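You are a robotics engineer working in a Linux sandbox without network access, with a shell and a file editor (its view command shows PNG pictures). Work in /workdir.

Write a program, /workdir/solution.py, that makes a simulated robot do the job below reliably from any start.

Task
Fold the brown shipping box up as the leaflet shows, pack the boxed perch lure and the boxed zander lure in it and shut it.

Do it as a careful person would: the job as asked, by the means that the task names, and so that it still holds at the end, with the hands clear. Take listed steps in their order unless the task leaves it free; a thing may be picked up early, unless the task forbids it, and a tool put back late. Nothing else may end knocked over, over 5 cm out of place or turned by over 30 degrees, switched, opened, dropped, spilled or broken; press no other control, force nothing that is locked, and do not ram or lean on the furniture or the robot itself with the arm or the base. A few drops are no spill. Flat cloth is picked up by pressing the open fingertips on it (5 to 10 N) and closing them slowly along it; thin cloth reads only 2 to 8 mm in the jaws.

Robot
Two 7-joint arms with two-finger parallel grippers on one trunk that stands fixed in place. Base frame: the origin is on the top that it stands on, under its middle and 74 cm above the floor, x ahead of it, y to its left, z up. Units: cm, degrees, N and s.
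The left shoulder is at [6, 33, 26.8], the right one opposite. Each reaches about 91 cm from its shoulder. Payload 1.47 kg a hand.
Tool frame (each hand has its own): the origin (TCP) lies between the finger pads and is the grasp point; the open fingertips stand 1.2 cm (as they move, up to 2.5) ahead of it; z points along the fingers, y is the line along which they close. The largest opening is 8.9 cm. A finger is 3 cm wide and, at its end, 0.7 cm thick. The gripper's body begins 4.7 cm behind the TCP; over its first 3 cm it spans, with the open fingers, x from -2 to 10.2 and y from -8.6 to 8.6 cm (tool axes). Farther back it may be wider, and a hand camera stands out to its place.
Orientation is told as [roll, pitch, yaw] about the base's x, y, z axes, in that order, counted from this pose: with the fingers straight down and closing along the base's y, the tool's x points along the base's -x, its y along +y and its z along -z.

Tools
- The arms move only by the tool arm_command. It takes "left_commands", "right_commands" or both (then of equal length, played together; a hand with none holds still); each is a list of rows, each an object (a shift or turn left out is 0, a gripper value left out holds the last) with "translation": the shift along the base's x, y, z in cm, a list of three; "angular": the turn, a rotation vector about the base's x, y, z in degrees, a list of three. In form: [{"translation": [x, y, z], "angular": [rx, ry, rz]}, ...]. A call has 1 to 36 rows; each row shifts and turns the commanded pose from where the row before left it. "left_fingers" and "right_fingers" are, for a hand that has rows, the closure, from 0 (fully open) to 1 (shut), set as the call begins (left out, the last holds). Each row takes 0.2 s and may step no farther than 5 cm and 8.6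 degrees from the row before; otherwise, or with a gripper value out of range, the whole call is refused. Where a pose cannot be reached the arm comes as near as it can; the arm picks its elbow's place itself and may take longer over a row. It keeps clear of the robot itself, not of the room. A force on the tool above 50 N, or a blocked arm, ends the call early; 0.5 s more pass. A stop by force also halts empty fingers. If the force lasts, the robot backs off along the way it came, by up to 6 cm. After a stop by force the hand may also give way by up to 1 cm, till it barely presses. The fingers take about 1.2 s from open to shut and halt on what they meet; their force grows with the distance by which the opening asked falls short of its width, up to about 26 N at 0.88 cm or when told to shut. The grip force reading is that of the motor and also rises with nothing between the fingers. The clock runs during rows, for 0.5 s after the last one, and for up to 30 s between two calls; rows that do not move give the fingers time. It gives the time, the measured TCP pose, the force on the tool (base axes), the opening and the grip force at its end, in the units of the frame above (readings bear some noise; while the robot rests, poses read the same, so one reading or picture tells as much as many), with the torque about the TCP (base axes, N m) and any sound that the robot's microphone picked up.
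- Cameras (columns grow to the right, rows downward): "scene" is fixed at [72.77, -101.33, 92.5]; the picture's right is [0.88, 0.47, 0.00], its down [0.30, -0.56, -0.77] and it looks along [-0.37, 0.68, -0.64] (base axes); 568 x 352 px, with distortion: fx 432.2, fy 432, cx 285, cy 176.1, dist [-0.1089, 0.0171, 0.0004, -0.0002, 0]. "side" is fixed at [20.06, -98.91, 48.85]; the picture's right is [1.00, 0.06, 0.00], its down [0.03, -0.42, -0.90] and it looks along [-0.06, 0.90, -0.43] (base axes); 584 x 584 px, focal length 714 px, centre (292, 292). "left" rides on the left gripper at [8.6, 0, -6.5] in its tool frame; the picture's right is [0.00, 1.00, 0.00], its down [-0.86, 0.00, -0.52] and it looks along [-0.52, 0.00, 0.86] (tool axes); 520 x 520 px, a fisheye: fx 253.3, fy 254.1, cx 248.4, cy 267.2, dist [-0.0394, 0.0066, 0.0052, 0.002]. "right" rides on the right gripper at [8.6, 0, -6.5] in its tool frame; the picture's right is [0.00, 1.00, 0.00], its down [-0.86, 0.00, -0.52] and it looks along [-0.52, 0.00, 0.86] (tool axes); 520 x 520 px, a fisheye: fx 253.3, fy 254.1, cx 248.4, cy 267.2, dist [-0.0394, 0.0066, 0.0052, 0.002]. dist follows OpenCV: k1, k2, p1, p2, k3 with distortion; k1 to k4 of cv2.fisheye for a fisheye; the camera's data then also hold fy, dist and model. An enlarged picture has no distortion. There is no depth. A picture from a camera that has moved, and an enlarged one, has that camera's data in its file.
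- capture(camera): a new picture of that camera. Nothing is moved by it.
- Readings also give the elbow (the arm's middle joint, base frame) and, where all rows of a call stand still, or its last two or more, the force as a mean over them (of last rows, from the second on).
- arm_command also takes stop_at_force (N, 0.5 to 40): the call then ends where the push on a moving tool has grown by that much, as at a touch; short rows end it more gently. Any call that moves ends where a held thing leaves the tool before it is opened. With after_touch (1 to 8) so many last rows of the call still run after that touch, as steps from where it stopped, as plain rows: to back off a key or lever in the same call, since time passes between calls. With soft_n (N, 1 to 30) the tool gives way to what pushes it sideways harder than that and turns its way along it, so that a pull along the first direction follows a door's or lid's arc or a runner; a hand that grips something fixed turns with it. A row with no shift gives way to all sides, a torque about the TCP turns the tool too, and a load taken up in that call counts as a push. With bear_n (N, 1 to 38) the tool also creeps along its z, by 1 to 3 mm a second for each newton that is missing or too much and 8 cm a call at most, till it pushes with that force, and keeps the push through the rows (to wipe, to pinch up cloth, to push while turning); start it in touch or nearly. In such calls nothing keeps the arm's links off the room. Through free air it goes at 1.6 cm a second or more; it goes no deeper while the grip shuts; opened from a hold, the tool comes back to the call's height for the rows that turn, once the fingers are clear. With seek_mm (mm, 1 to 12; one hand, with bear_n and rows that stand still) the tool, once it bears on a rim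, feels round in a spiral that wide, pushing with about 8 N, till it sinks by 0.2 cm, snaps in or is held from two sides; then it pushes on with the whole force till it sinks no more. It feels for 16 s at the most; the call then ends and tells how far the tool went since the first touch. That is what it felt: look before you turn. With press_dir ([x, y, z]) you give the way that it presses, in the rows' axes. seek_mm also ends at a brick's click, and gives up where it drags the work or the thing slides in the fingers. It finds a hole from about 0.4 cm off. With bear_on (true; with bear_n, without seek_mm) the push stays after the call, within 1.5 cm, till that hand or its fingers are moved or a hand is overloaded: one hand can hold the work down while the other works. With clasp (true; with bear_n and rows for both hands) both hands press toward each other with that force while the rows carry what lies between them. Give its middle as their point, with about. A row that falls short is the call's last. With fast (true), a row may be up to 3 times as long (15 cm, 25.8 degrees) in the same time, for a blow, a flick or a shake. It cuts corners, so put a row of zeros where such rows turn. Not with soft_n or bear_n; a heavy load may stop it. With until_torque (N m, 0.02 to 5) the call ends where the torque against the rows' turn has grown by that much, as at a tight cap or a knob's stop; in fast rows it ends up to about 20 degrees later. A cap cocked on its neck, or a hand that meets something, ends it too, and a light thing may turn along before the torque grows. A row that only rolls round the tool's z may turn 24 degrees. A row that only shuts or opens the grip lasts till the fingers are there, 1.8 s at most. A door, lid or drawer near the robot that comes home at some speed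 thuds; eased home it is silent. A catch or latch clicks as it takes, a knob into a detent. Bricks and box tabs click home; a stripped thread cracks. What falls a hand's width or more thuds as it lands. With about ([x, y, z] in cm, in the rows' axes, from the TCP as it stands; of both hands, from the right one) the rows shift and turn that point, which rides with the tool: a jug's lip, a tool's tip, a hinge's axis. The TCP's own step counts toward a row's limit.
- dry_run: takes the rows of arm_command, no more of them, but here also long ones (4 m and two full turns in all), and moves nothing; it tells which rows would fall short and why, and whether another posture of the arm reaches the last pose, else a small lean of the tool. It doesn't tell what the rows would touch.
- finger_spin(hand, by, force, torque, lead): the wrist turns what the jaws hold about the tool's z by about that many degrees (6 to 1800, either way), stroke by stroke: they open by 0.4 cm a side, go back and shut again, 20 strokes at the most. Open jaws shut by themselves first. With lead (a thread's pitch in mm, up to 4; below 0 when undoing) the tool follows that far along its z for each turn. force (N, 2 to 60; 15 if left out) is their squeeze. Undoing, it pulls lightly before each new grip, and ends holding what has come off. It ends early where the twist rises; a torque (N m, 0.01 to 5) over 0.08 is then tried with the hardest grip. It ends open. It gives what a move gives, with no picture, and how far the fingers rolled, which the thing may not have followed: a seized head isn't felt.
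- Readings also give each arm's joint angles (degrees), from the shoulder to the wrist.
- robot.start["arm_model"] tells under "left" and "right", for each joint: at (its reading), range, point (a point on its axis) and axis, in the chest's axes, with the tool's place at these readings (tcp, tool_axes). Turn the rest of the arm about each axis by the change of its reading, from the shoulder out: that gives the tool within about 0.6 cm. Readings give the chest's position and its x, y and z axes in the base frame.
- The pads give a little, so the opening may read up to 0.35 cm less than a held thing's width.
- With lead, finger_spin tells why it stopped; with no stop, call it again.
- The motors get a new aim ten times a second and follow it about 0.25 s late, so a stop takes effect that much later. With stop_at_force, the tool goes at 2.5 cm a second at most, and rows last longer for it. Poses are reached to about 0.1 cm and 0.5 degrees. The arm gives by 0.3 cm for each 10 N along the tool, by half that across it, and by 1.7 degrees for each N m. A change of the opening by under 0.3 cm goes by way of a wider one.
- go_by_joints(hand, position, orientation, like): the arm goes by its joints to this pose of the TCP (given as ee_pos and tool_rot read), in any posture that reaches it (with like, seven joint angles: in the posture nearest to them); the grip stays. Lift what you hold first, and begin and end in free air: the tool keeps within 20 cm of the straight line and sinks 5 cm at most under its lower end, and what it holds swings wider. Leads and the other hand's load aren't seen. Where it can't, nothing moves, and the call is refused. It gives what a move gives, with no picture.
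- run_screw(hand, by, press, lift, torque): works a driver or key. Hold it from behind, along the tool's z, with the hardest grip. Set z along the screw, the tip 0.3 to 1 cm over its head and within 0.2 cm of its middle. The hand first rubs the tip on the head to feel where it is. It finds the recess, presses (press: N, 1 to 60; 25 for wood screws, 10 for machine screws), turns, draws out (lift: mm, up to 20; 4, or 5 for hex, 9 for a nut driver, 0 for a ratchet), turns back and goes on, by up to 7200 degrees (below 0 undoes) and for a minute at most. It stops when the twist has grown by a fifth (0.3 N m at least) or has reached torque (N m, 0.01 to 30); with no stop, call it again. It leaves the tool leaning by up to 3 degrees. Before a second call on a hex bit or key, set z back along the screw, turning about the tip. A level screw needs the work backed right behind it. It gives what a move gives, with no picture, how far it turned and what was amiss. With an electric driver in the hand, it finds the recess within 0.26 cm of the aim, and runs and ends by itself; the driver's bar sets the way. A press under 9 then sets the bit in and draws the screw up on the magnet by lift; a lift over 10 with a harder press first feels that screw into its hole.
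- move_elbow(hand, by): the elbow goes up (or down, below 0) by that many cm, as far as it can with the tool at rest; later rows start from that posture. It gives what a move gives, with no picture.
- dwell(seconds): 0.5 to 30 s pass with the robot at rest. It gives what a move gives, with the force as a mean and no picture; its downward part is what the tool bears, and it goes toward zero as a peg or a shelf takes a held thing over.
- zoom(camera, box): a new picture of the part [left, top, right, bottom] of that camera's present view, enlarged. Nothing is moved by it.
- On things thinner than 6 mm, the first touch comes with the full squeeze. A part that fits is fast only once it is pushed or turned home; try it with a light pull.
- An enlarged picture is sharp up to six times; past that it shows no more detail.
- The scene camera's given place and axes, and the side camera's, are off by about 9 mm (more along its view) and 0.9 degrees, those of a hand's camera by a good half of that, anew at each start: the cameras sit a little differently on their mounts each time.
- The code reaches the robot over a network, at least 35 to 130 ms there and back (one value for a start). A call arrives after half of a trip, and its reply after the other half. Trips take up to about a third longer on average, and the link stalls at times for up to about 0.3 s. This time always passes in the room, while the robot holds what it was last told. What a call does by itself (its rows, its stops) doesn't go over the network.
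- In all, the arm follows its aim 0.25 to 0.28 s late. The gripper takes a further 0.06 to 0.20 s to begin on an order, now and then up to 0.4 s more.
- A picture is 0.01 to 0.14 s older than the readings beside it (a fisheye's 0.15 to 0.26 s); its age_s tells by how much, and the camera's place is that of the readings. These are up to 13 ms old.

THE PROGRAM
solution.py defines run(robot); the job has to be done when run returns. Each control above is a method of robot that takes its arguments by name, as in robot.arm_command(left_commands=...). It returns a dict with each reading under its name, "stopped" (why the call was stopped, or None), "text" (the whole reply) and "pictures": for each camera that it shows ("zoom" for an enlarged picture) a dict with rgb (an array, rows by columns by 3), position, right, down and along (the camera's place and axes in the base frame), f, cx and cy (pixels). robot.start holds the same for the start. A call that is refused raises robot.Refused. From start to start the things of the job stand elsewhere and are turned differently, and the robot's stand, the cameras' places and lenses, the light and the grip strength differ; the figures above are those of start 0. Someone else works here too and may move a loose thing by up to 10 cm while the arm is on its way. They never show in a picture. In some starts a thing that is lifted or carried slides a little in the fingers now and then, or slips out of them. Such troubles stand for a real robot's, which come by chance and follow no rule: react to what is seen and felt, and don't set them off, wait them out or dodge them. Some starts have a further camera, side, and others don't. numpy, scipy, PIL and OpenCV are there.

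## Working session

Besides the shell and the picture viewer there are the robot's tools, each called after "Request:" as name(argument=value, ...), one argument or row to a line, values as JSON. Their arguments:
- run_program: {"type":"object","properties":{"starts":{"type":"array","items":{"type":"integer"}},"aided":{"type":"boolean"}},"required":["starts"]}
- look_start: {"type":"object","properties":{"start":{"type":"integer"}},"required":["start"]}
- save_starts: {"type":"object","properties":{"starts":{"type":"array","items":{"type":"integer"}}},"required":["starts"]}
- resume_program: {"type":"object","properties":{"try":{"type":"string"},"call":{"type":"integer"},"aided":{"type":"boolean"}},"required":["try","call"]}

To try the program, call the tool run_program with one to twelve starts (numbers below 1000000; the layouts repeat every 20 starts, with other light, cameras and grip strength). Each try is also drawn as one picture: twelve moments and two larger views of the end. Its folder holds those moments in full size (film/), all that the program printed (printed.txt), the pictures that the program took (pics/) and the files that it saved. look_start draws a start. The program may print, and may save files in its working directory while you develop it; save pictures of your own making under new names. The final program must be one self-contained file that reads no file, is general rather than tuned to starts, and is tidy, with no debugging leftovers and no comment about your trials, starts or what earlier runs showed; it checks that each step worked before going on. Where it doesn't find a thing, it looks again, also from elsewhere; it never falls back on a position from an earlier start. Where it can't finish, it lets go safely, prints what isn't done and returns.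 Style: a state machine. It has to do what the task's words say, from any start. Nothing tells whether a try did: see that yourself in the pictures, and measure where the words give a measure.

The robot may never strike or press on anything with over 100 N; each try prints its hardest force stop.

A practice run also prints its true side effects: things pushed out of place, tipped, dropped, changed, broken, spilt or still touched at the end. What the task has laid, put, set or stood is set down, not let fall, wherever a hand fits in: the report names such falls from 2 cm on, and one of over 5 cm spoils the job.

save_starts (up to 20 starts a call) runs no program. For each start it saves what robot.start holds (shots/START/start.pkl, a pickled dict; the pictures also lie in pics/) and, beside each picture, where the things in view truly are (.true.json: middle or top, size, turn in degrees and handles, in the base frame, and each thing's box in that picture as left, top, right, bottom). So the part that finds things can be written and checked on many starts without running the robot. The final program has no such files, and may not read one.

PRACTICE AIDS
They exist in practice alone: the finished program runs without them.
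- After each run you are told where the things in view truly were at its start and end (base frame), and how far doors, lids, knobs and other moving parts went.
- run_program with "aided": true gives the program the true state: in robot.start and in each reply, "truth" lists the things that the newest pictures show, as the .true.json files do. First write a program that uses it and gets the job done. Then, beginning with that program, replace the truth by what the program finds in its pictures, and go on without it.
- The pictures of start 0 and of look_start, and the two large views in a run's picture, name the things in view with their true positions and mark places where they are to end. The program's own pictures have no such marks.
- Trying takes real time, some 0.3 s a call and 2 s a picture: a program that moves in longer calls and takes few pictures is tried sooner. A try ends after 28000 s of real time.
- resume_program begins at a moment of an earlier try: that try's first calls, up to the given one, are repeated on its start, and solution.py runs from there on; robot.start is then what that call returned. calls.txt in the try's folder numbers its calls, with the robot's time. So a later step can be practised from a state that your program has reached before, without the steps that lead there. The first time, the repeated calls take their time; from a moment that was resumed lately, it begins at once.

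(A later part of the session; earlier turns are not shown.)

View /workdir/tmp/pre1019.png

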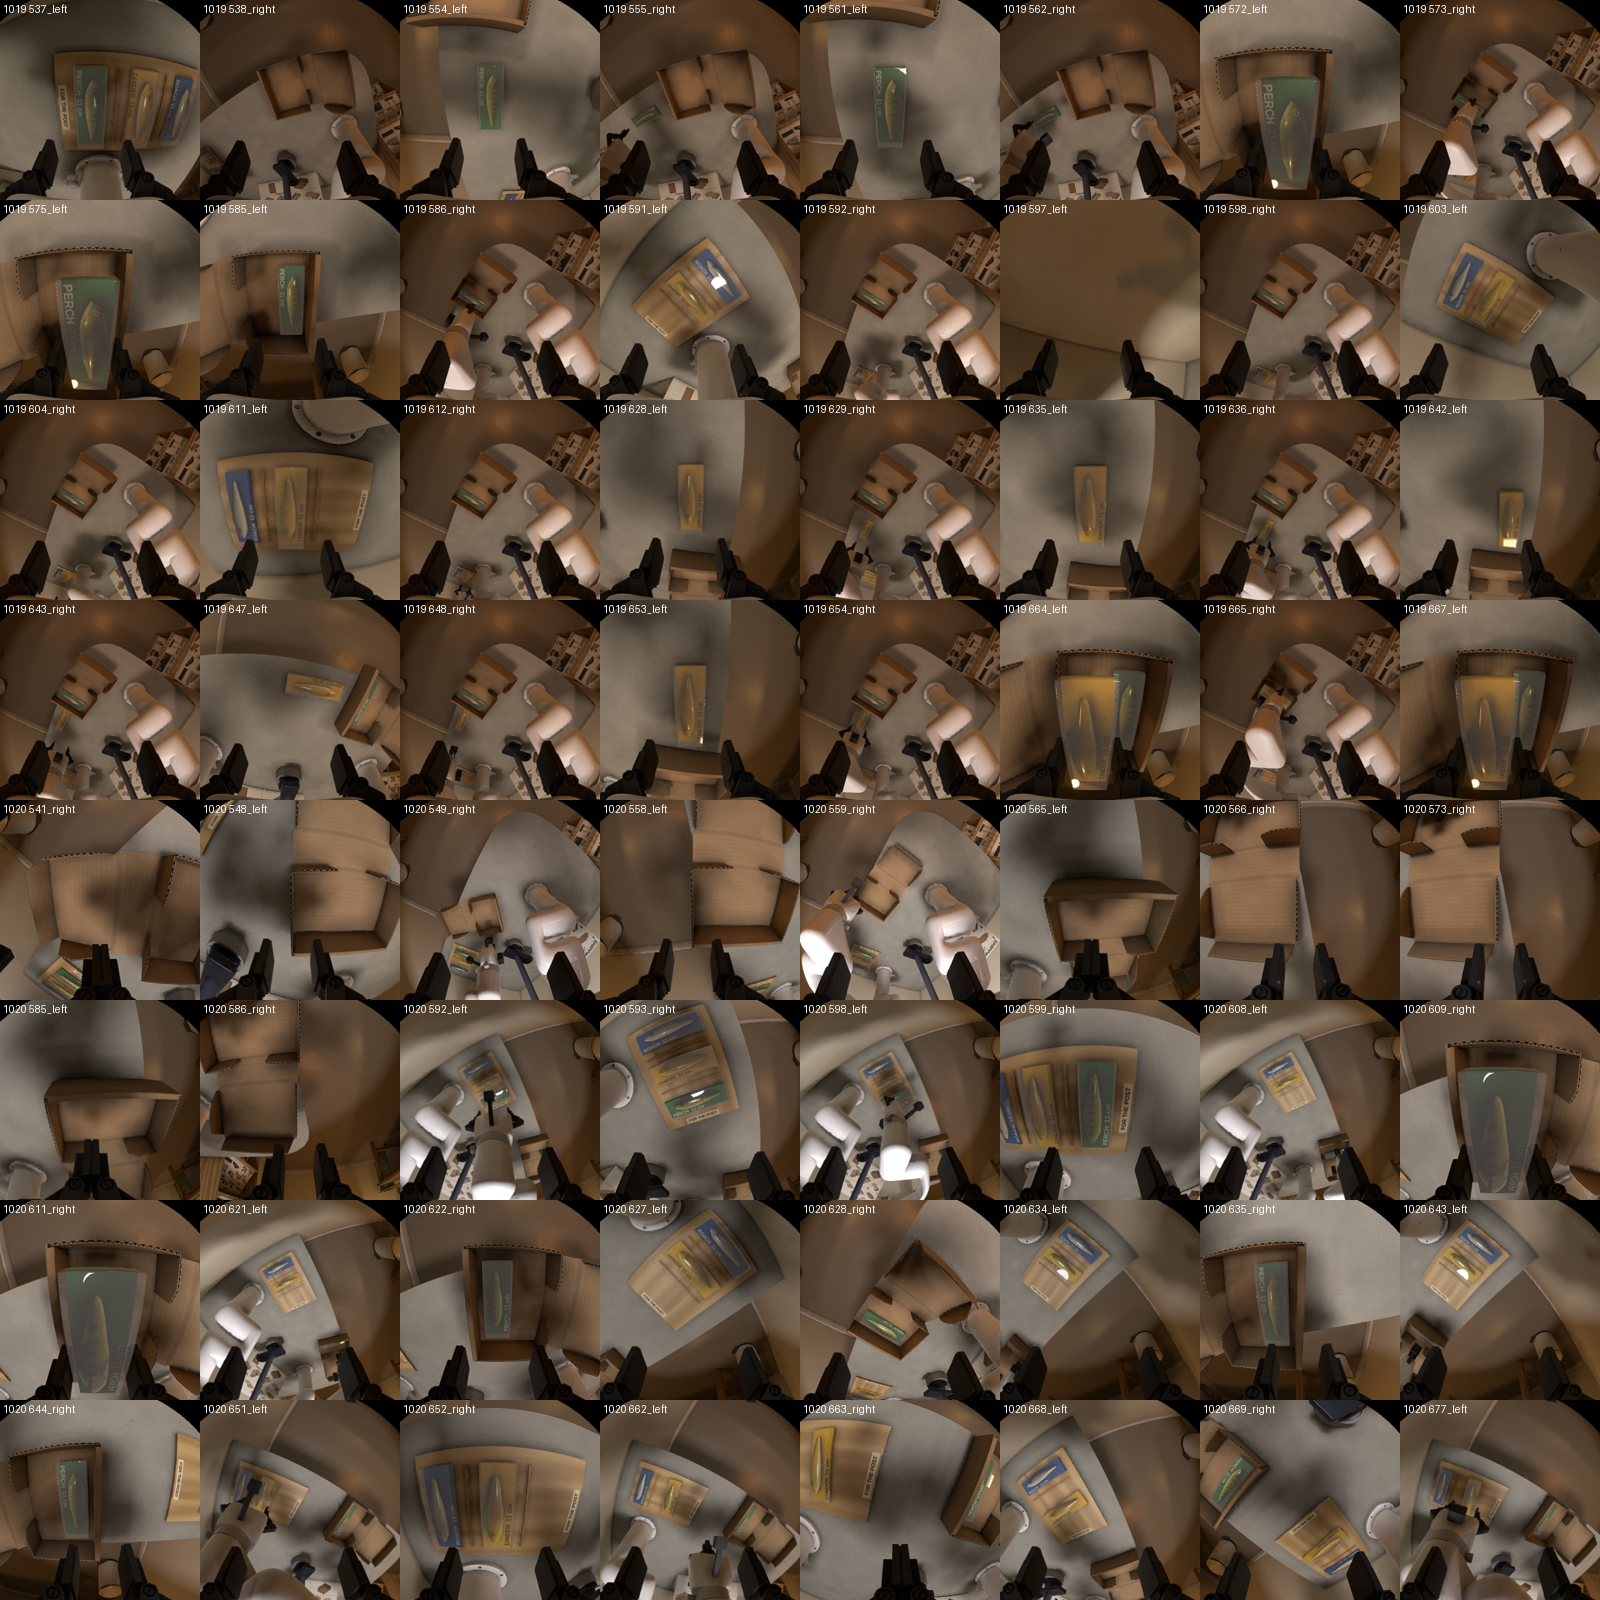

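Request:
run_program(
  starts=[1023,1025,1026,1027,1028,1029,1030,1031],
)

```text
start 1023: the program ran to its end; ended at 1257 s after 634 calls; force stops 1, the hardest at 50 N; side effects: none; picture: runs/086_start1023/film.png
truly, at the start (base frame, cm): brown shipping box middle [23.5, -15.1, 0.2], turned 160.0 degrees; boxed perch lure middle [27.2, 36.1, 1.9], turned 164.0 degrees; brown shipping box inside top [23.5, -15.2, 0.3], turned 160.0 degrees; boxed zander lure middle [24.8, 27.9, 1.9], turned 164.0 degrees; brown shipping box left front ear middle [38.4, -10.6, 0.2], turned to -0.0 degrees (shut 90.0, open 0.0); brown shipping box inner wall middle [29.1, 0.4, 0.2], turned to 0.0 degrees (shut 90.0, open 0.0); brown shipping box wall top middle [28.0, -2.7, 0.2], turned to 0.0 degrees (shut 90.0, open 0.0); brown shipping box front wall middle [26.8, -5.9, 0.2], turned to -0.0 degrees (shut 90.0, open 0.0); brown shipping box left side middle [35.2, -19.3, 0.2], turned to -0.0 degrees (shut 90.0, open 0.0); order board middle [25.0, 28.6, 0.6], turned 164.0 degrees; boxed roach lure middle [22.3, 19.6, 1.9], turned 164.0 degrees; brown shipping box right front ear middle [14.9, -2.1, 0.2], turned to -0.0 degrees (shut 90.0, open 0.0); brown shipping box left back ear middle [32.1, -28.0, 0.2], turned to 0.0 degrees (shut 90.0, open 0.0); brown shipping box back wall middle [20.2, -24.2, 0.2], turned to -0.0 degrees (shut 90.0, open 0.0); brown shipping box right side middle [11.8, -10.9, 0.2], turned to -0.0 degrees (shut 90.0, open 0.0)
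truly, at the end (base frame, cm): brown shipping box middle [33.3, -8.4, 0.2], turned 170.0 degrees; boxed perch lure middle [33.6, -5.8, 1.3], turned 170.0 degrees; brown shipping box inside top [33.3, -8.6, 0.3], turned 170.0 degrees; boxed zander lure middle [32.5, -12.0, 1.3], turned 170.0 degrees; brown shipping box wall top middle [34.4, -2.1, 6.3], turned to 82.2 degrees (shut 90.0, open 0.0); brown shipping box lid middle [33.2, -9.1, 6.4], turned to 90.7 degrees (shut 90.0, open 0.0); brown shipping box lid flap middle [34.3, -3.0, 4.0], turned to 89.0 degrees (shut 90.0, open 0.0); brown shipping box inner wall middle [34.4, -2.5, 3.3], turned to 97.0 degrees (shut 90.0, open 0.0); brown shipping box front wall middle [34.5, -1.8, 3.2], turned to 89.6 degrees (shut 90.0, open 0.0); brown shipping box left front ear middle [40.8, -3.3, 3.2], turned to 89.6 degrees (shut 90.0, open 0.0); brown shipping box back wall middle [32.2, -15.1, 3.2], turned to 87.8 degrees (shut 90.0, open 0.0); brown shipping box right front ear middle [28.1, -1.0, 3.2], turned to 89.6 degrees (shut 90.0, open 0.0); brown shipping box left back ear middle [38.6, -15.8, 3.2], turned to 89.5 degrees (shut 90.0, open 0.0); brown shipping box left lid wing middle [42.0, -10.3, 4.2], turned to 91.1 degrees (shut 90.0, open 0.0); brown shipping box left side middle [42.6, -10.0, 3.2], turned to 89.2 degrees (shut 90.0, open 0.0); brown shipping box right side middle [24.1, -6.8, 3.2], turned to 89.7 degrees (shut 90.0, open 0.0)
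truly, parts that move: brown shipping box left front ear turns from 90 (shut) to 0 (open) degrees: -0 at the start, -50.3 to 152 on the way, 89.6 at the end; brown shipping box inner wall turns from 90 (shut) to 0 (open) degrees: 0 at the start, 0 to 109.2 on the way, 97 at the end; brown shipping box wall top turns from 90 (shut) to 0 (open) degrees: 0 at the start, 0 to 98.2 on the way, 82.2 at the end; brown shipping box front wall turns from 90 (shut) to 0 (open) degrees: -0 at the start, -0.1 to 90.5 on the way, 89.6 at the end; brown shipping box left side turns from 90 (shut) to 0 (open) degrees: -0 at the start, -0 to 152.8 on the way, 89.2 at the end; brown shipping box right front ear turns from 90 (shut) to 0 (open) degrees: -0 at the start, -28.1 to 152.9 on the way, 89.6 at the end; brown shipping box left back ear turns from 90 (shut) to 0 (open) degrees: 0 at the start, -50.3 to 154 on the way, 89.5 at the end; brown shipping box back wall turns from 90 (shut) to 0 (open) degrees: -0 at the start, -1.2 to 90.4 on the way, 87.8 at the end
Done: raise the left side.
Done: raise the right side.
Done: fold the right front ear in.
Done: fold the left front ear in.
Done: fold the right back ear in.
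Done: fold the left back ear in.
Done: roll the front wall over.
Setback: stopped in row 1 (left hand): the force on the tool passed its limit at 50 N (the readings are from after the stop); the commanded pose is now the measured one.
Not done yet: lock the front wall.
Done: lock the front wall.
Done: crease the right wing.
Done: crease the flap.
Done: crease the left wing.
Done: raise the back wall.
Setback: the left arm cannot go there.
Done: pack the perch lure.
Done: pack the zander lure.
Done: shut the lid.
The box is folded, packed and shut.

start 1025: the program ran to its end; ended at 1298 s after 656 calls; force stops 0; side effects: none; picture: runs/086_start1025/film.png
truly, at the start (base frame, cm): brown shipping box middle [9.3, -15.2, 0.2], turned -4.0 degrees; boxed perch lure middle [10.5, -51.1, 1.9], turned -87.0 degrees; boxed zander lure middle [19.1, -50.7, 1.9], turned -87.0 degrees; shipping box leaflet middle [52.6, -19.9, 13.3], turned -91.0 degrees; order board middle [18.3, -50.7, 0.6], turned -87.0 degrees; boxed roach lure middle [27.7, -50.2, 1.9], turned -87.0 degrees; brown shipping box right back ear middle [22.3, -6.8, 0.2], turned to 0.0 degrees (shut 90.0, open 0.0); brown shipping box right side middle [21.7, -16.0, 0.2], turned to -0.0 degrees (shut 90.0, open 0.0); brown shipping box right lid wing middle [21.7, 3.3, 0.2], turned to 0.0 degrees (shut 90.0, open 0.0); brown shipping box inner wall middle [8.2, -31.6, 0.2], turned to 0.0 degrees (shut 90.0, open 0.0); brown shipping box right front ear middle [21.1, -25.3, 0.2], turned to -0.0 degrees (shut 90.0, open 0.0); brown shipping box wall top middle [8.4, -28.3, 0.2], turned to 0.0 degrees (shut 90.0, open 0.0)
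truly, at the end (base frame, cm): brown shipping box middle [30.3, -2.6, 0.2], turned 177.0 degrees; boxed perch lure middle [30.6, -0.2, 1.3], turned 177.0 degrees; brown shipping box inside top [30.2, -2.7, 0.3], turned 177.0 degrees; boxed zander lure middle [30.2, -6.1, 1.3], turned -3.0 degrees; brown shipping box wall top middle [30.6, 3.8, 6.3], turned to 82.0 degrees (shut 90.0, open 0.0); brown shipping box lid middle [30.2, -3.3, 6.3], turned to 91.5 degrees (shut 90.0, open 0.0); brown shipping box lid flap middle [30.5, 2.9, 3.8], turned to 88.4 degrees (shut 90.0, open 0.0); brown shipping box inner wall middle [30.6, 3.4, 3.3], turned to 97.3 degrees (shut 90.0, open 0.0); brown shipping box front wall middle [30.6, 4.1, 3.2], turned to 89.6 degrees (shut 90.0, open 0.0); brown shipping box left front ear middle [37.0, 3.4, 3.2], turned to 89.6 degrees (shut 90.0, open 0.0); brown shipping box back wall middle [29.9, -9.3, 3.2], turned to 87.9 degrees (shut 90.0, open 0.0); brown shipping box right front ear middle [24.1, 4.1, 3.2], turned to 89.6 degrees (shut 90.0, open 0.0); brown shipping box left back ear middle [36.4, -9.2, 3.2], turned to 89.5 degrees (shut 90.0, open 0.0); brown shipping box right back ear middle [23.5, -8.6, 3.2], turned to 89.5 degrees (shut 90.0, open 0.0); brown shipping box left lid wing middle [39.2, -3.4, 4.1], turned to 90.1 degrees (shut 90.0, open 0.0); brown shipping box right lid wing middle [21.3, -2.5, 4.1], turned to 90.1 degrees (shut 90.0, open 0.0)
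truly, parts that move: brown shipping box right back ear turns from 90 (shut) to 0 (open) degrees: 0 at the start, -27.8 to 151.1 on the way, 89.5 at the end; brown shipping box right side turns from 90 (shut) to 0 (open) degrees: -0 at the start, -0 to 146.6 on the way, 89.7 at the end; brown shipping box right lid wing turns from 90 (shut) to 0 (open) degrees: 0 at the start, 0 to 156.7 on the way, 90.1 at the end; brown shipping box inner wall turns from 90 (shut) to 0 (open) degrees: 0 at the start, 0 to 108.7 on the way, 97.3 at the end; brown shipping box right front ear turns from 90 (shut) to 0 (open) degrees: -0 at the start, -27.8 to 151.1 on the way, 89.6 at the end; brown shipping box wall top turns from 90 (shut) to 0 (open) degrees: 0 at the start, 0 to 98 on the way, 82 at the end; brown shipping box lid turns from 90 (shut) to 0 (open) degrees: -0 at the start, -5.9 to 91.5 on the way, 91.5 at the end; brown shipping box back wall turns from 90 (shut) to 0 (open) degrees: -0 at the start, -0.4 to 90.4 on the way, 87.9 at the end
Done: raise the right side.
Done: raise the left side.
Done: fold the left back ear in.
Done: fold the left front ear in.
Done: fold the right back ear in.
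Done: fold the right front ear in.
Done: roll the front wall over.
Done: lock the front wall.
Done: crease the flap.
Done: crease the left wing.
Done: crease the right wing.
Done: raise the back wall.
Setback: a hand met something on its way down.
Setback: the right arm cannot go there.
Setback: the right arm cannot go there.
Done: pack the perch lure.
Done: pack the zander lure.
Done: shut the lid.
The box is folded, packed and shut.

start 1026: the program ran to its end; ended at 1125 s after 567 calls; force stops 0; side effects: order zander was dropped, not set down; boxed zander lure was let fall 7 cm into its place; picture: runs/086_start1026/film.png
truly, at the start (base frame, cm): brown shipping box middle [21.8, -6.3, 0.2], turned 74.0 degrees; boxed perch lure middle [36.9, 29.0, 1.9], turned 91.0 degrees; brown shipping box inside top [21.7, -6.2, 0.3], turned 74.0 degrees; boxed zander lure middle [28.3, 28.9, 1.9], turned 91.0 degrees; brown shipping box right front ear middle [34.2, 3.1, 0.2], turned to -0.0 degrees (shut 90.0, open 0.0); brown shipping box inner wall middle [37.6, -10.9, 0.2], turned to -0.0 degrees (shut 90.0, open 0.0); brown shipping box wall top middle [34.4, -10.0, 0.2], turned to -0.0 degrees (shut 90.0, open 0.0); brown shipping box front wall middle [31.2, -9.0, 0.2], turned to -0.0 degrees (shut 90.0, open 0.0); brown shipping box right side middle [25.4, 5.7, 0.2], turned to -0.0 degrees (shut 90.0, open 0.0); order board middle [29.1, 28.9, 0.6], turned 91.0 degrees; brown shipping box left front ear middle [27.2, -20.8, 0.2], turned to -0.0 degrees (shut 90.0, open 0.0); brown shipping box right back ear middle [16.5, 8.3, 0.2], turned to 0.0 degrees (shut 90.0, open 0.0); boxed roach lure middle [19.7, 28.7, 1.9], turned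 91.0 degrees; brown shipping box back wall middle [12.5, -3.5, 0.2], turned to -0.0 degrees (shut 90.0, open 0.0); brown shipping box left side middle [18.3, -18.2, 0.2], turned to -0.0 degrees (shut 90.0, open 0.0)
truly, at the end (base frame, cm): brown shipping box middle [36.1, -2.6, 0.2], turned -176.0 degrees; boxed perch lure middle [35.9, -0.1, 1.3], turned -176.0 degrees; brown shipping box inside top [36.1, -2.7, 0.3], turned -176.0 degrees; boxed zander lure middle [34.5, 18.2, 1.8], turned 74.0 degrees; brown shipping box wall top middle [35.7, 3.8, 6.3], turned to 81.8 degrees (shut 90.0, open 0.0); brown shipping box lid flap middle [35.7, 3.0, 3.8], turned to 88.6 degrees (shut 90.0, open 0.0); brown shipping box lid middle [36.1, -3.3, 6.3], turned to 91.2 degrees (shut 90.0, open 0.0); brown shipping box inner wall middle [35.7, 3.4, 3.3], turned to 97.5 degrees (shut 90.0, open 0.0); brown shipping box front wall middle [35.6, 4.1, 3.2], turned to 89.6 degrees (shut 90.0, open 0.0); brown shipping box left front ear middle [42.1, 4.2, 3.2], turned to 89.6 degrees (shut 90.0, open 0.0); brown shipping box right front ear middle [29.2, 3.3, 3.2], turned to 89.6 degrees (shut 90.0, open 0.0); brown shipping box back wall middle [36.6, -9.3, 3.2], turned to 87.9 degrees (shut 90.0, open 0.0); brown shipping box right back ear middle [30.1, -9.3, 3.2], turned to 89.5 degrees (shut 90.0, open 0.0); brown shipping box left back ear middle [43.0, -8.4, 3.2], turned to 89.5 degrees (shut 90.0, open 0.0); brown shipping box left lid wing middle [45.0, -2.3, 4.1], turned to 90.2 degrees (shut 90.0, open 0.0); brown shipping box right lid wing middle [27.2, -3.5, 4.1], turned to 90.8 degrees (shut 90.0, open 0.0)
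truly, parts that move: brown shipping box right front ear turns from 90 (shut) to 0 (open) degrees: -0 at the start, -54.5 to 150.9 on the way, 89.6 at the end; brown shipping box inner wall turns from 90 (shut) to 0 (open) degrees: -0 at the start, -0 to 109 on the way, 97.5 at the end; brown shipping box wall top turns from 90 (shut) to 0 (open) degrees: -0 at the start, -0 to 97.9 on the way, 81.8 at the end; brown shipping box front wall turns from 90 (shut) to 0 (open) degrees: -0 at the start, -0.2 to 90.4 on the way, 89.6 at the end; brown shipping box right side turns from 90 (shut) to 0 (open) degrees: -0 at the start, -0 to 153.9 on the way, 89.7 at the end; brown shipping box left front ear turns from 90 (shut) to 0 (open) degrees: -0 at the start, -55.4 to 151.9 on the way, 89.6 at the end; brown shipping box right back ear turns from 90 (shut) to 0 (open) degrees: 0 at the start, -54.4 to 149.1 on the way, 89.5 at the end; brown shipping box back wall turns from 90 (shut) to 0 (open) degrees: -0 at the start, -0.3 to 90.4 on the way, 87.9 at the end
Done: raise the right side.
Done: raise the left side.
Done: fold the left front ear in.
Done: fold the right front ear in.
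Done: fold the right back ear in.
Done: fold the left back ear in.
Done: roll the front wall over.
Done: lock the front wall.
Done: crease the right wing.
Done: crease the left wing.
Done: crease the flap.
Done: raise the back wall.
Setback: the perch has moved.
Done: pack the perch lure.
Setback: stopped (right hand): the held thing left the tool; the commanded pose is now the measured one.
Done: pack the zander lure.
Done: shut the lid.
The box is folded, packed and shut.

start 1027: the program ran to its end; ended at 1195 s after 597 calls; force stops 0; side effects: none; picture: runs/086_start1027/film.png
truly, at the start (base frame, cm): brown shipping box middle [20.7, -6.1, 0.2], turned 74.0 degrees; boxed perch lure middle [19.2, 26.2, 1.9], turned -93.0 degrees; brown shipping box inside top [20.5, -6.1, 0.3], turned 74.0 degrees; boxed zander lure middle [27.8, 25.8, 1.9], turned -93.0 degrees; brown shipping box inner wall middle [36.4, -10.8, 0.2], turned to -0.0 degrees (shut 90.0, open 0.0); brown shipping box right front ear middle [33.1, 3.2, 0.2], turned to -0.0 degrees (shut 90.0, open 0.0); brown shipping box wall top middle [33.2, -9.8, 0.2], turned to -0.0 degrees (shut 90.0, open 0.0); boxed roach lure middle [36.3, 25.4, 1.9], turned -93.0 degrees; brown shipping box front wall middle [30.0, -8.9, 0.2], turned to -0.0 degrees (shut 90.0, open 0.0); brown shipping box right side middle [24.2, 5.9, 0.2], turned to -0.0 degrees (shut 90.0, open 0.0); order board middle [27.0, 25.8, 0.6], turned -93.0 degrees; brown shipping box left front ear middle [26.0, -20.7, 0.2], turned to -0.0 degrees (shut 90.0, open 0.0); brown shipping box right back ear middle [15.3, 8.5, 0.2], turned to 0.0 degrees (shut 90.0, open 0.0); brown shipping box left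 side middle [17.1, -18.1, 0.2], turned to -0.0 degrees (shut 90.0, open 0.0); brown shipping box back wall middle [11.3, -3.3, 0.2], turned to -0.0 degrees (shut 90.0, open 0.0)
truly, at the end (base frame, cm): brown shipping box middle [36.2, -8.8, 0.2], turned -176.0 degrees; boxed perch lure middle [36.2, -6.3, 1.3], turned 4.0 degrees; brown shipping box inside top [36.2, -9.0, 0.3], turned -176.0 degrees; boxed zander lure middle [36.3, -12.3, 1.3], turned -176.0 degrees; brown shipping box wall top middle [35.8, -2.5, 6.3], turned to 82.0 degrees (shut 90.0, open 0.0); brown shipping box lid flap middle [35.9, -3.3, 3.8], turned to 88.5 degrees (shut 90.0, open 0.0); brown shipping box lid middle [36.3, -9.5, 6.3], turned to 91.3 degrees (shut 90.0, open 0.0); brown shipping box inner wall middle [35.8, -2.9, 3.3], turned to 97.3 degrees (shut 90.0, open 0.0); brown shipping box front wall middle [35.8, -2.2, 3.2], turned to 89.6 degrees (shut 90.0, open 0.0); brown shipping box right front ear middle [29.4, -2.9, 3.2], turned to 89.6 degrees (shut 90.0, open 0.0); brown shipping box left front ear middle [42.3, -2.1, 3.2], turned to 89.6 degrees (shut 90.0, open 0.0); brown shipping box back wall middle [36.7, -15.6, 3.2], turned to 87.9 degrees (shut 90.0, open 0.0); brown shipping box right back ear middle [30.2, -15.6, 3.2], turned to 89.5 degrees (shut 90.0, open 0.0); brown shipping box left back ear middle [43.1, -14.7, 3.2], turned to 89.5 degrees (shut 90.0, open 0.0); brown shipping box right lid wing middle [27.4, -9.8, 4.1], turned to 92.1 degrees (shut 90.0, open 0.0); brown shipping box left lid wing middle [45.2, -8.6, 4.1], turned to 90.2 degrees (shut 90.0, open 0.0)
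truly, parts that move: brown shipping box inner wall turns from 90 (shut) to 0 (open) degrees: -0 at the start, -0 to 109.4 on the way, 97.3 at the end; brown shipping box right front ear turns from 90 (shut) to 0 (open) degrees: -0 at the start, -52.8 to 152.2 on the way, 89.6 at the end; brown shipping box wall top turns from 90 (shut) to 0 (open) degrees: -0 at the start, -0 to 98.1 on the way, 82 at the end; brown shipping box front wall turns from 90 (shut) to 0 (open) degrees: -0 at the start, -0 to 90.4 on the way, 89.6 at the end; brown shipping box right side turns from 90 (shut) to 0 (open) degrees: -0 at the start, -0 to 153.4 on the way, 89.5 at the end; brown shipping box left front ear turns from 90 (shut) to 0 (open) degrees: -0 at the start, -55.9 to 151.8 on the way, 89.6 at the end; brown shipping box right back ear turns from 90 (shut) to 0 (open) degrees: 0 at the start, -52.8 to 151.1 on the way, 89.5 at the end; brown shipping box left side turns from 90 (shut) to 0 (open) degrees: -0 at the start, -0 to 154.3 on the way, 89.7 at the end
Done: raise the right side.
Done: raise the left side.
Done: fold the left front ear in.
Done: fold the right front ear in.
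Done: fold the left back ear in.
Done: fold the right back ear in.
Not done yet: roll the front wall over.
Done: roll the front wall over.
Done: lock the front wall.
Done: crease the right wing.
Done: crease the flap.
Done: crease the left wing.
Done: raise the back wall.
Done: pack the perch lure.
Done: pack the zander lure.
Done: shut the lid.
The box is folded, packed and shut.

start 1028: the program ran to its end; ended at 1267 s after 625 calls; force stops 0; side effects: none; picture: runs/086_start1028/film.png
truly, at the start (base frame, cm): brown shipping box middle [17.3, -6.4, 0.2], turned 176.0 degrees; boxed perch lure middle [24.4, 31.3, 1.9], turned 8.0 degrees; brown shipping box inside top [17.3, -6.6, 0.3], turned 176.0 degrees; boxed zander lure middle [23.2, 39.8, 1.9], turned 8.0 degrees; boxed roach lure middle [21.9, 48.3, 1.9], turned 8.0 degrees; order board middle [23.3, 39.0, 0.6], turned 8.0 degrees; brown shipping box left front ear middle [30.4, 1.9, 0.2], turned to -0.0 degrees (shut 90.0, open 0.0); brown shipping box left side middle [29.8, -7.3, 0.2], turned to -0.0 degrees (shut 90.0, open 0.0); brown shipping box wall top middle [18.3, 6.7, 0.2], turned to 0.0 degrees (shut 90.0, open 0.0); brown shipping box front wall middle [18.0, 3.3, 0.2], turned to -0.0 degrees (shut 90.0, open 0.0); brown shipping box inner wall middle [18.5, 10.0, 0.2], turned to 0.0 degrees (shut 90.0, open 0.0); brown shipping box left back ear middle [29.1, -16.6, 0.2], turned to 0.0 degrees (shut 90.0, open 0.0); brown shipping box back wall middle [16.6, -16.1, 0.2], turned to -0.0 degrees (shut 90.0, open 0.0); brown shipping box left lid wing middle [27.1, -26.4, 0.2], turned to 0.0 degrees (shut 90.0, open 0.0); brown shipping box right front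 ear middle [5.6, 3.7, 0.2], turned to -0.0 degrees (shut 90.0, open 0.0)
truly, at the end (base frame, cm): brown shipping box middle [30.1, -8.7, 0.2], turned 180.0 degrees; boxed perch lure middle [30.2, -6.4, 1.3], turned 0.0 degrees; brown shipping box inside top [30.1, -8.8, 0.3], turned 180.0 degrees; boxed zander lure middle [30.1, -12.1, 1.3], turned -180.0 degrees; brown shipping box wall top middle [30.1, -2.3, 6.3], turned to 82.9 degrees (shut 90.0, open 0.0); brown shipping box lid middle [30.1, -9.4, 6.3], turned to 91.3 degrees (shut 90.0, open 0.0); brown shipping box lid flap middle [30.1, -3.2, 3.8], turned to 88.5 degrees (shut 90.0, open 0.0); brown shipping box inner wall middle [30.1, -2.7, 3.3], turned to 96.3 degrees (shut 90.0, open 0.0); brown shipping box front wall middle [30.1, -2.0, 3.2], turned to 89.6 degrees (shut 90.0, open 0.0); brown shipping box left front ear middle [36.6, -2.4, 3.2], turned to 89.6 degrees (shut 90.0, open 0.0); brown shipping box back wall middle [30.0, -15.5, 3.2], turned to 87.9 degrees (shut 90.0, open 0.0); brown shipping box right front ear middle [23.7, -2.3, 3.2], turned to 89.6 degrees (shut 90.0, open 0.0); brown shipping box left back ear middle [36.5, -15.1, 3.2], turned to 89.5 degrees (shut 90.0, open 0.0); brown shipping box right back ear middle [23.6, -15.0, 3.2], turned to 89.5 degrees (shut 90.0, open 0.0); brown shipping box left lid wing middle [39.0, -9.1, 4.1], turned to 90.5 degrees (shut 90.0, open 0.0); brown shipping box right lid wing middle [21.2, -9.0, 4.1], turned to 92.6 degrees (shut 90.0, open 0.0)
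truly, parts that move: brown shipping box left front ear turns from 90 (shut) to 0 (open) degrees: -0 at the start, -28.5 to 151.6 on the way, 89.6 at the end; brown shipping box left side turns from 90 (shut) to 0 (open) degrees: -0 at the start, -0 to 147.3 on the way, 89.2 at the end; brown shipping box wall top turns from 90 (shut) to 0 (open) degrees: 0 at the start, 0 to 98 on the way, 82.9 at the end; brown shipping box front wall turns from 90 (shut) to 0 (open) degrees: -0 at the start, -0 to 90.4 on the way, 89.6 at the end; brown shipping box inner wall turns from 90 (shut) to 0 (open) degrees: 0 at the start, 0 to 109.1 on the way, 96.3 at the end; brown shipping box left back ear turns from 90 (shut) to 0 (open) degrees: 0 at the start, -28.4 to 149.3 on the way, 89.5 at the end; brown shipping box back wall turns from 90 (shut) to 0 (open) degrees: -0 at the start, -0.6 to 90.4 on the way, 87.9 at the end; brown shipping box left lid wing turns from 90 (shut) to 0 (open) degrees: 0 at the start, 0 to 160.3 on the way, 90.5 at the end
Done: raise the left side.
Done: raise the right side.
Done: fold the right front ear in.
Done: fold the left front ear in.
Done: fold the right back ear in.
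Done: fold the left back ear in.
Done: roll the front wall over.
Done: lock the front wall.
Done: crease the left wing.
Done: crease the flap.
Done: crease the right wing.
Done: raise the back wall.
Done: pack the perch lure.
Setback: the left arm cannot go there.
Setback: the left arm cannot go there.
Setback: the left arm cannot go there.
Done: pack the zander lure.
Done: shut the lid.
The box is folded, packed and shut.

start 1029: the program ran to its end; ended at 1078 s after 538 calls; force stops 0; side effects: none; picture: runs/086_start1029/film.png
truly, at the start (base frame, cm): brown shipping box middle [31.9, -8.4, 0.2], turned 126.0 degrees; boxed perch lure middle [30.4, 17.0, 1.9], turned 18.0 degrees; brown shipping box inside top [31.8, -8.5, 0.3], turned 126.0 degrees; boxed zander lure middle [27.8, 25.2, 1.9], turned 18.0 degrees; brown shipping box left front ear middle [46.8, -13.0, 0.2], turned to -0.0 degrees (shut 90.0, open 0.0); brown shipping box left side middle [39.3, -18.5, 0.2], turned to -0.0 degrees (shut 90.0, open 0.0); brown shipping box front wall middle [39.8, -2.7, 0.2], turned to -0.0 degrees (shut 90.0, open 0.0); brown shipping box wall top middle [42.5, -0.6, 0.2], turned to -0.0 degrees (shut 90.0, open 0.0); brown shipping box inner wall middle [45.2, 1.3, 0.2], turned to -0.0 degrees (shut 90.0, open 0.0); brown shipping box left back ear middle [31.8, -23.9, 0.2], turned to 0.0 degrees (shut 90.0, open 0.0); order board middle [28.0, 24.5, 0.6], turned 18.0 degrees; brown shipping box back wall middle [24.1, -14.2, 0.2], turned to -0.0 degrees (shut 90.0, open 0.0); boxed roach lure middle [25.1, 33.4, 1.9], turned 18.0 degrees; brown shipping box right front ear middle [32.1, 7.1, 0.2], turned to -0.0 degrees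 (shut 90.0, open 0.0); brown shipping box right side middle [24.6, 1.7, 0.2], turned to -0.0 degrees (shut 90.0, open 0.0); brown shipping box left lid wing middle [23.0, -28.8, 0.2], turned to 0.0 degrees (shut 90.0, open 0.0)
truly, at the end (base frame, cm): brown shipping box middle [38.9, -8.9, 0.2], turned 176.0 degrees; boxed perch lure middle [39.0, -6.8, 1.3], turned -4.0 degrees; brown shipping box inside top [38.9, -9.1, 0.3], turned 176.0 degrees; boxed zander lure middle [38.6, -12.3, 1.3], turned -5.0 degrees; brown shipping box wall top middle [39.4, -2.6, 6.3], turned to 83.8 degrees (shut 90.0, open 0.0); brown shipping box lid flap middle [39.3, -3.4, 3.8], turned to 88.5 degrees (shut 90.0, open 0.0); brown shipping box lid middle [38.9, -9.7, 6.3], turned to 91.3 degrees (shut 90.0, open 0.0); brown shipping box inner wall middle [39.4, -3.0, 3.3], turned to 95.5 degrees (shut 90.0, open 0.0); brown shipping box front wall middle [39.4, -2.3, 3.2], turned to 89.6 degrees (shut 90.0, open 0.0); brown shipping box left front ear middle [45.9, -3.1, 3.2], turned to 89.6 degrees (shut 90.0, open 0.0); brown shipping box right front ear middle [32.9, -2.1, 3.2], turned to 89.6 degrees (shut 90.0, open 0.0); brown shipping box back wall middle [38.4, -15.7, 3.2], turned to 87.9 degrees (shut 90.0, open 0.0); brown shipping box left back ear middle [44.9, -15.8, 3.2], turned to 89.5 degrees (shut 90.0, open 0.0); brown shipping box right back ear middle [32.0, -14.8, 3.2], turned to 89.6 degrees (shut 90.0, open 0.0); brown shipping box left lid wing middle [47.8, -10.0, 4.1], turned to 89.8 degrees (shut 90.0, open 0.0); brown shipping box right lid wing middle [30.1, -8.6, 4.1], turned to 92.3 degrees (shut 90.0, open 0.0)
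truly, parts that move: brown shipping box left front ear turns from 90 (shut) to 0 (open) degrees: -0 at the start, -48.6 to 152.7 on the way, 89.6 at the end; brown shipping box left side turns from 90 (shut) to 0 (open) degrees: -0 at the start, -0 to 152.3 on the way, 89.6 at the end; brown shipping box front wall turns from 90 (shut) to 0 (open) degrees: -0 at the start, -0 to 90.4 on the way, 89.6 at the end; brown shipping box wall top turns from 90 (shut) to 0 (open) degrees: -0 at the start, -0 to 98.1 on the way, 83.8 at the end; brown shipping box inner wall turns from 90 (shut) to 0 (open) degrees: -0 at the start, -0 to 109.3 on the way, 95.5 at the end; brown shipping box left back ear turns from 90 (shut) to 0 (open) degrees: 0 at the start, -48.6 to 151.8 on the way, 89.5 at the end; brown shipping box back wall turns from 90 (shut) to 0 (open) degrees: -0 at the start, -0.1 to 90.4 on the way, 87.9 at the end; brown shipping box right front ear turns from 90 (shut) to 0 (open) degrees: -0 at the start, -39.4 to 152.1 on the way, 89.6 at the end
Done: raise the left side.
Done: raise the right side.
Done: fold the right front ear in.
Done: fold the left front ear in.
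Done: fold the right back ear in.
Done: fold the left back ear in.
Done: roll the front wall over.
Done: lock the front wall.
Done: crease the flap.
Done: crease the right wing.
Done: crease the left wing.
Done: raise the back wall.
Done: pack the perch lure.
Done: pack the zander lure.
Done: shut the lid.
The box is folded, packed and shut.

start 1030: the program ran to its end; ended at 1316 s after 664 calls; force stops 0; side effects: none; picture: runs/086_start1030/film.png
truly, at the start (base frame, cm): brown shipping box middle [8.3, 15.3, 0.2], turned 92.0 degrees; boxed perch lure middle [17.6, 53.5, 1.9], turned 84.0 degrees; brown shipping box inside top [8.1, 15.3, 0.3], turned 92.0 degrees; boxed zander lure middle [9.0, 54.3, 1.9], turned 84.0 degrees; boxed roach lure middle [0.5, 55.2, 1.9], turned 84.0 degrees; order board middle [9.8, 54.3, 0.6], turned 84.0 degrees; brown shipping box inner wall middle [24.7, 15.8, 0.2], turned to -0.0 degrees (shut 90.0, open 0.0); brown shipping box left front ear middle [17.9, 3.1, 0.2], turned to -0.0 degrees (shut 90.0, open 0.0); brown shipping box wall top middle [21.4, 15.7, 0.2], turned to -0.0 degrees (shut 90.0, open 0.0); brown shipping box front wall middle [18.0, 15.6, 0.2], turned to -0.0 degrees (shut 90.0, open 0.0)
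truly, at the end (base frame, cm): brown shipping box middle [23.8, 0.8, 0.2], turned -178.0 degrees; boxed perch lure middle [23.9, 3.2, 1.3], turned -178.0 degrees; brown shipping box inside top [23.8, 0.6, 0.3], turned -178.0 degrees; boxed zander lure middle [24.0, -2.8, 1.3], turned -179.0 degrees; brown shipping box wall top middle [23.7, 7.1, 6.3], turned to 81.1 degrees (shut 90.0, open 0.0); brown shipping box lid middle [23.8, 0.1, 6.3], turned to 91.4 degrees (shut 90.0, open 0.0); brown shipping box lid flap middle [23.7, 6.3, 3.8], turned to 88.4 degrees (shut 90.0, open 0.0); brown shipping box inner wall middle [23.7, 6.8, 3.4], turned to 98.1 degrees (shut 90.0, open 0.0); brown shipping box front wall middle [23.6, 7.5, 3.2], turned to 89.6 degrees (shut 90.0, open 0.0); brown shipping box left front ear middle [30.1, 7.3, 3.2], turned to 89.6 degrees (shut 90.0, open 0.0); brown shipping box back wall middle [24.0, -6.0, 3.2], turned to 87.9 degrees (shut 90.0, open 0.0); brown shipping box right front ear middle [17.2, 7.0, 3.2], turned to 89.6 degrees (shut 90.0, open 0.0); brown shipping box right back ear middle [17.5, -5.7, 3.2], turned to 89.5 degrees (shut 90.0, open 0.0); brown shipping box left lid wing middle [32.8, 0.6, 4.1], turned to 90.0 degrees (shut 90.0, open 0.0); brown shipping box right lid wing middle [15.0, 0.2, 4.1], turned to 92.5 degrees (shut 90.0, open 0.0); brown shipping box left side middle [33.2, 1.0, 3.2], turned to 89.9 degrees (shut 90.0, open 0.0)
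truly, parts that move: brown shipping box inner wall turns from 90 (shut) to 0 (open) degrees: -0 at the start, -0 to 108.9 on the way, 98.1 at the end; brown shipping box left front ear turns from 90 (shut) to 0 (open) degrees: -0 at the start, -53.8 to 152.5 on the way, 89.6 at the end; brown shipping box wall top turns from 90 (shut) to 0 (open) degrees: -0 at the start, -0 to 98.1 on the way, 81.1 at the end; brown shipping box front wall turns from 90 (shut) to 0 (open) degrees: -0 at the start, -0.2 to 90.4 on the way, 89.6 at the end; brown shipping box right front ear turns from 90 (shut) to 0 (open) degrees: -0 at the start, -42.1 to 150.4 on the way, 89.6 at the end; brown shipping box right side turns from 90 (shut) to 0 (open) degrees: -0 at the start, -0 to 150.5 on the way, 89.9 at the end; brown shipping box left side turns from 90 (shut) to 0 (open) degrees: -0 at the start, -0 to 153.7 on the way, 89.9 at the end; brown shipping box back wall turns from 90 (shut) to 0 (open) degrees: -0 at the start, -1 to 90.4 on the way, 87.9 at the end
Done: raise the left side.
Done: raise the right side.
Done: fold the right front ear in.
Done: fold the left front ear in.
Done: fold the left back ear in.
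Done: fold the right back ear in.
Done: roll the front wall over.
Done: lock the front wall.
Done: crease the right wing.
Done: crease the left wing.
Done: crease the flap.
Done: raise the back wall.
Done: pack the perch lure.
Setback: the left arm cannot go there.
Done: pack the zander lure.
Done: shut the lid.
The box is folded, packed and shut.

start 1031: the program ran to its end; ended at 1082 s after 537 calls; force stops 0; side effects: none; picture: runs/086_start1031/film.png
truly, at the start (base frame, cm): brown shipping box middle [27.8, 0.0, 0.2], turned 109.0 degrees; boxed perch lure middle [22.9, 25.6, 1.9], turned -13.0 degrees; brown shipping box inside top [27.7, -0.1, 0.3], turned 109.0 degrees; boxed zander lure middle [24.9, 33.9, 1.9], turned -13.0 degrees; brown shipping box inner wall middle [43.4, 5.4, 0.2], turned to -0.0 degrees (shut 90.0, open 0.0); brown shipping box wall top middle [40.2, 4.3, 0.2], turned to -0.0 degrees (shut 90.0, open 0.0); brown shipping box left front ear middle [40.7, -8.7, 0.2], turned to -0.0 degrees (shut 90.0, open 0.0); brown shipping box front wall middle [37.0, 3.2, 0.2], turned to -0.0 degrees (shut 90.0, open 0.0); boxed roach lure middle [26.9, 42.3, 1.9], turned -13.0 degrees; brown shipping box left side middle [31.9, -11.8, 0.2], turned to -0.0 degrees (shut 90.0, open 0.0); brown shipping box right front ear middle [32.5, 14.8, 0.2], turned to -0.0 degrees (shut 90.0, open 0.0); order board middle [24.7, 33.2, 0.6], turned -13.0 degrees; brown shipping box right side middle [23.7, 11.8, 0.2], turned to -0.0 degrees (shut 90.0, open 0.0); brown shipping box left back ear middle [23.2, -14.8, 0.2], turned to 0.0 degrees (shut 90.0, open 0.0); brown shipping box back wall middle [18.6, -3.2, 0.2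], turned to -0.0 degrees (shut 90.0, open 0.0)
truly, at the end (base frame, cm): brown shipping box middle [42.0, -6.1, 0.2], turned -12.0 degrees; boxed perch lure middle [41.6, -8.5, 1.3], turned -12.0 degrees; brown shipping box inside top [42.0, -5.9, 0.3], turned -12.0 degrees; boxed zander lure middle [42.7, -2.6, 1.3], turned -12.0 degrees; brown shipping box wall top middle [40.7, -12.3, 6.3], turned to 81.7 degrees (shut 90.0, open 0.0); brown shipping box lid middle [42.1, -5.4, 6.4], turned to 91.2 degrees (shut 90.0, open 0.0); brown shipping box lid flap middle [40.9, -11.5, 3.9], turned to 88.6 degrees (shut 90.0, open 0.0); brown shipping box inner wall middle [40.8, -11.9, 3.3], turned to 97.5 degrees (shut 90.0, open 0.0); brown shipping box front wall middle [40.6, -12.6, 3.2], turned to 89.6 degrees (shut 90.0, open 0.0); brown shipping box left front ear middle [34.4, -11.0, 3.2], turned to 89.6 degrees (shut 90.0, open 0.0); brown shipping box right front ear middle [47.1, -13.6, 3.2], turned to 89.6 degrees (shut 90.0, open 0.0); brown shipping box back wall middle [43.4, 0.5, 3.2], turned to 87.9 degrees (shut 90.0, open 0.0); brown shipping box left back ear middle [36.9, 1.4, 3.2], turned to 89.5 degrees (shut 90.0, open 0.0); brown shipping box right back ear middle [49.6, -1.2, 3.2], turned to 89.5 degrees (shut 90.0, open 0.0); brown shipping box left lid wing middle [33.3, -3.9, 4.1], turned to 89.9 degrees (shut 90.0, open 0.0); brown shipping box right lid wing middle [50.8, -7.5, 4.1], turned to 92.0 degrees (shut 90.0, open 0.0)
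truly, parts that move: brown shipping box inner wall turns from 90 (shut) to 0 (open) degrees: -0 at the start, -0 to 109.6 on the way, 97.5 at the end; brown shipping box wall top turns from 90 (shut) to 0 (open) degrees: -0 at the start, -0 to 98.2 on the way, 81.7 at the end; brown shipping box left front ear turns from 90 (shut) to 0 (open) degrees: -0 at the start, -47.7 to 152.8 on the way, 89.6 at the end; brown shipping box front wall turns from 90 (shut) to 0 (open) degrees: -0 at the start, -0.1 to 90.5 on the way, 89.6 at the end; brown shipping box left side turns from 90 (shut) to 0 (open) degrees: -0 at the start, -0 to 152 on the way, 89.7 at the end; brown shipping box right front ear turns from 90 (shut) to 0 (open) degrees: -0 at the start, -27.9 to 152.3 on the way, 89.6 at the end; brown shipping box right side turns from 90 (shut) to 0 (open) degrees: -0 at the start, -0 to 147 on the way, 89.2 at the end; brown shipping box left back ear turns from 90 (shut) to 0 (open) degrees: 0 at the start, -47.6 to 150 on the way, 89.5 at the end
Done: raise the left side.
Done: raise the right side.
Done: fold the left back ear in.
Done: fold the right back ear in.
Done: fold the right front ear in.
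Done: fold the left front ear in.
Done: roll the front wall over.
Done: lock the front wall.
Done: crease the right wing.
Done: crease the left wing.
Done: crease the flap.
Done: raise the back wall.
Done: pack the perch lure.
Done: pack the zander lure.
Done: shut the lid.
The box is folded, packed and shut.
```

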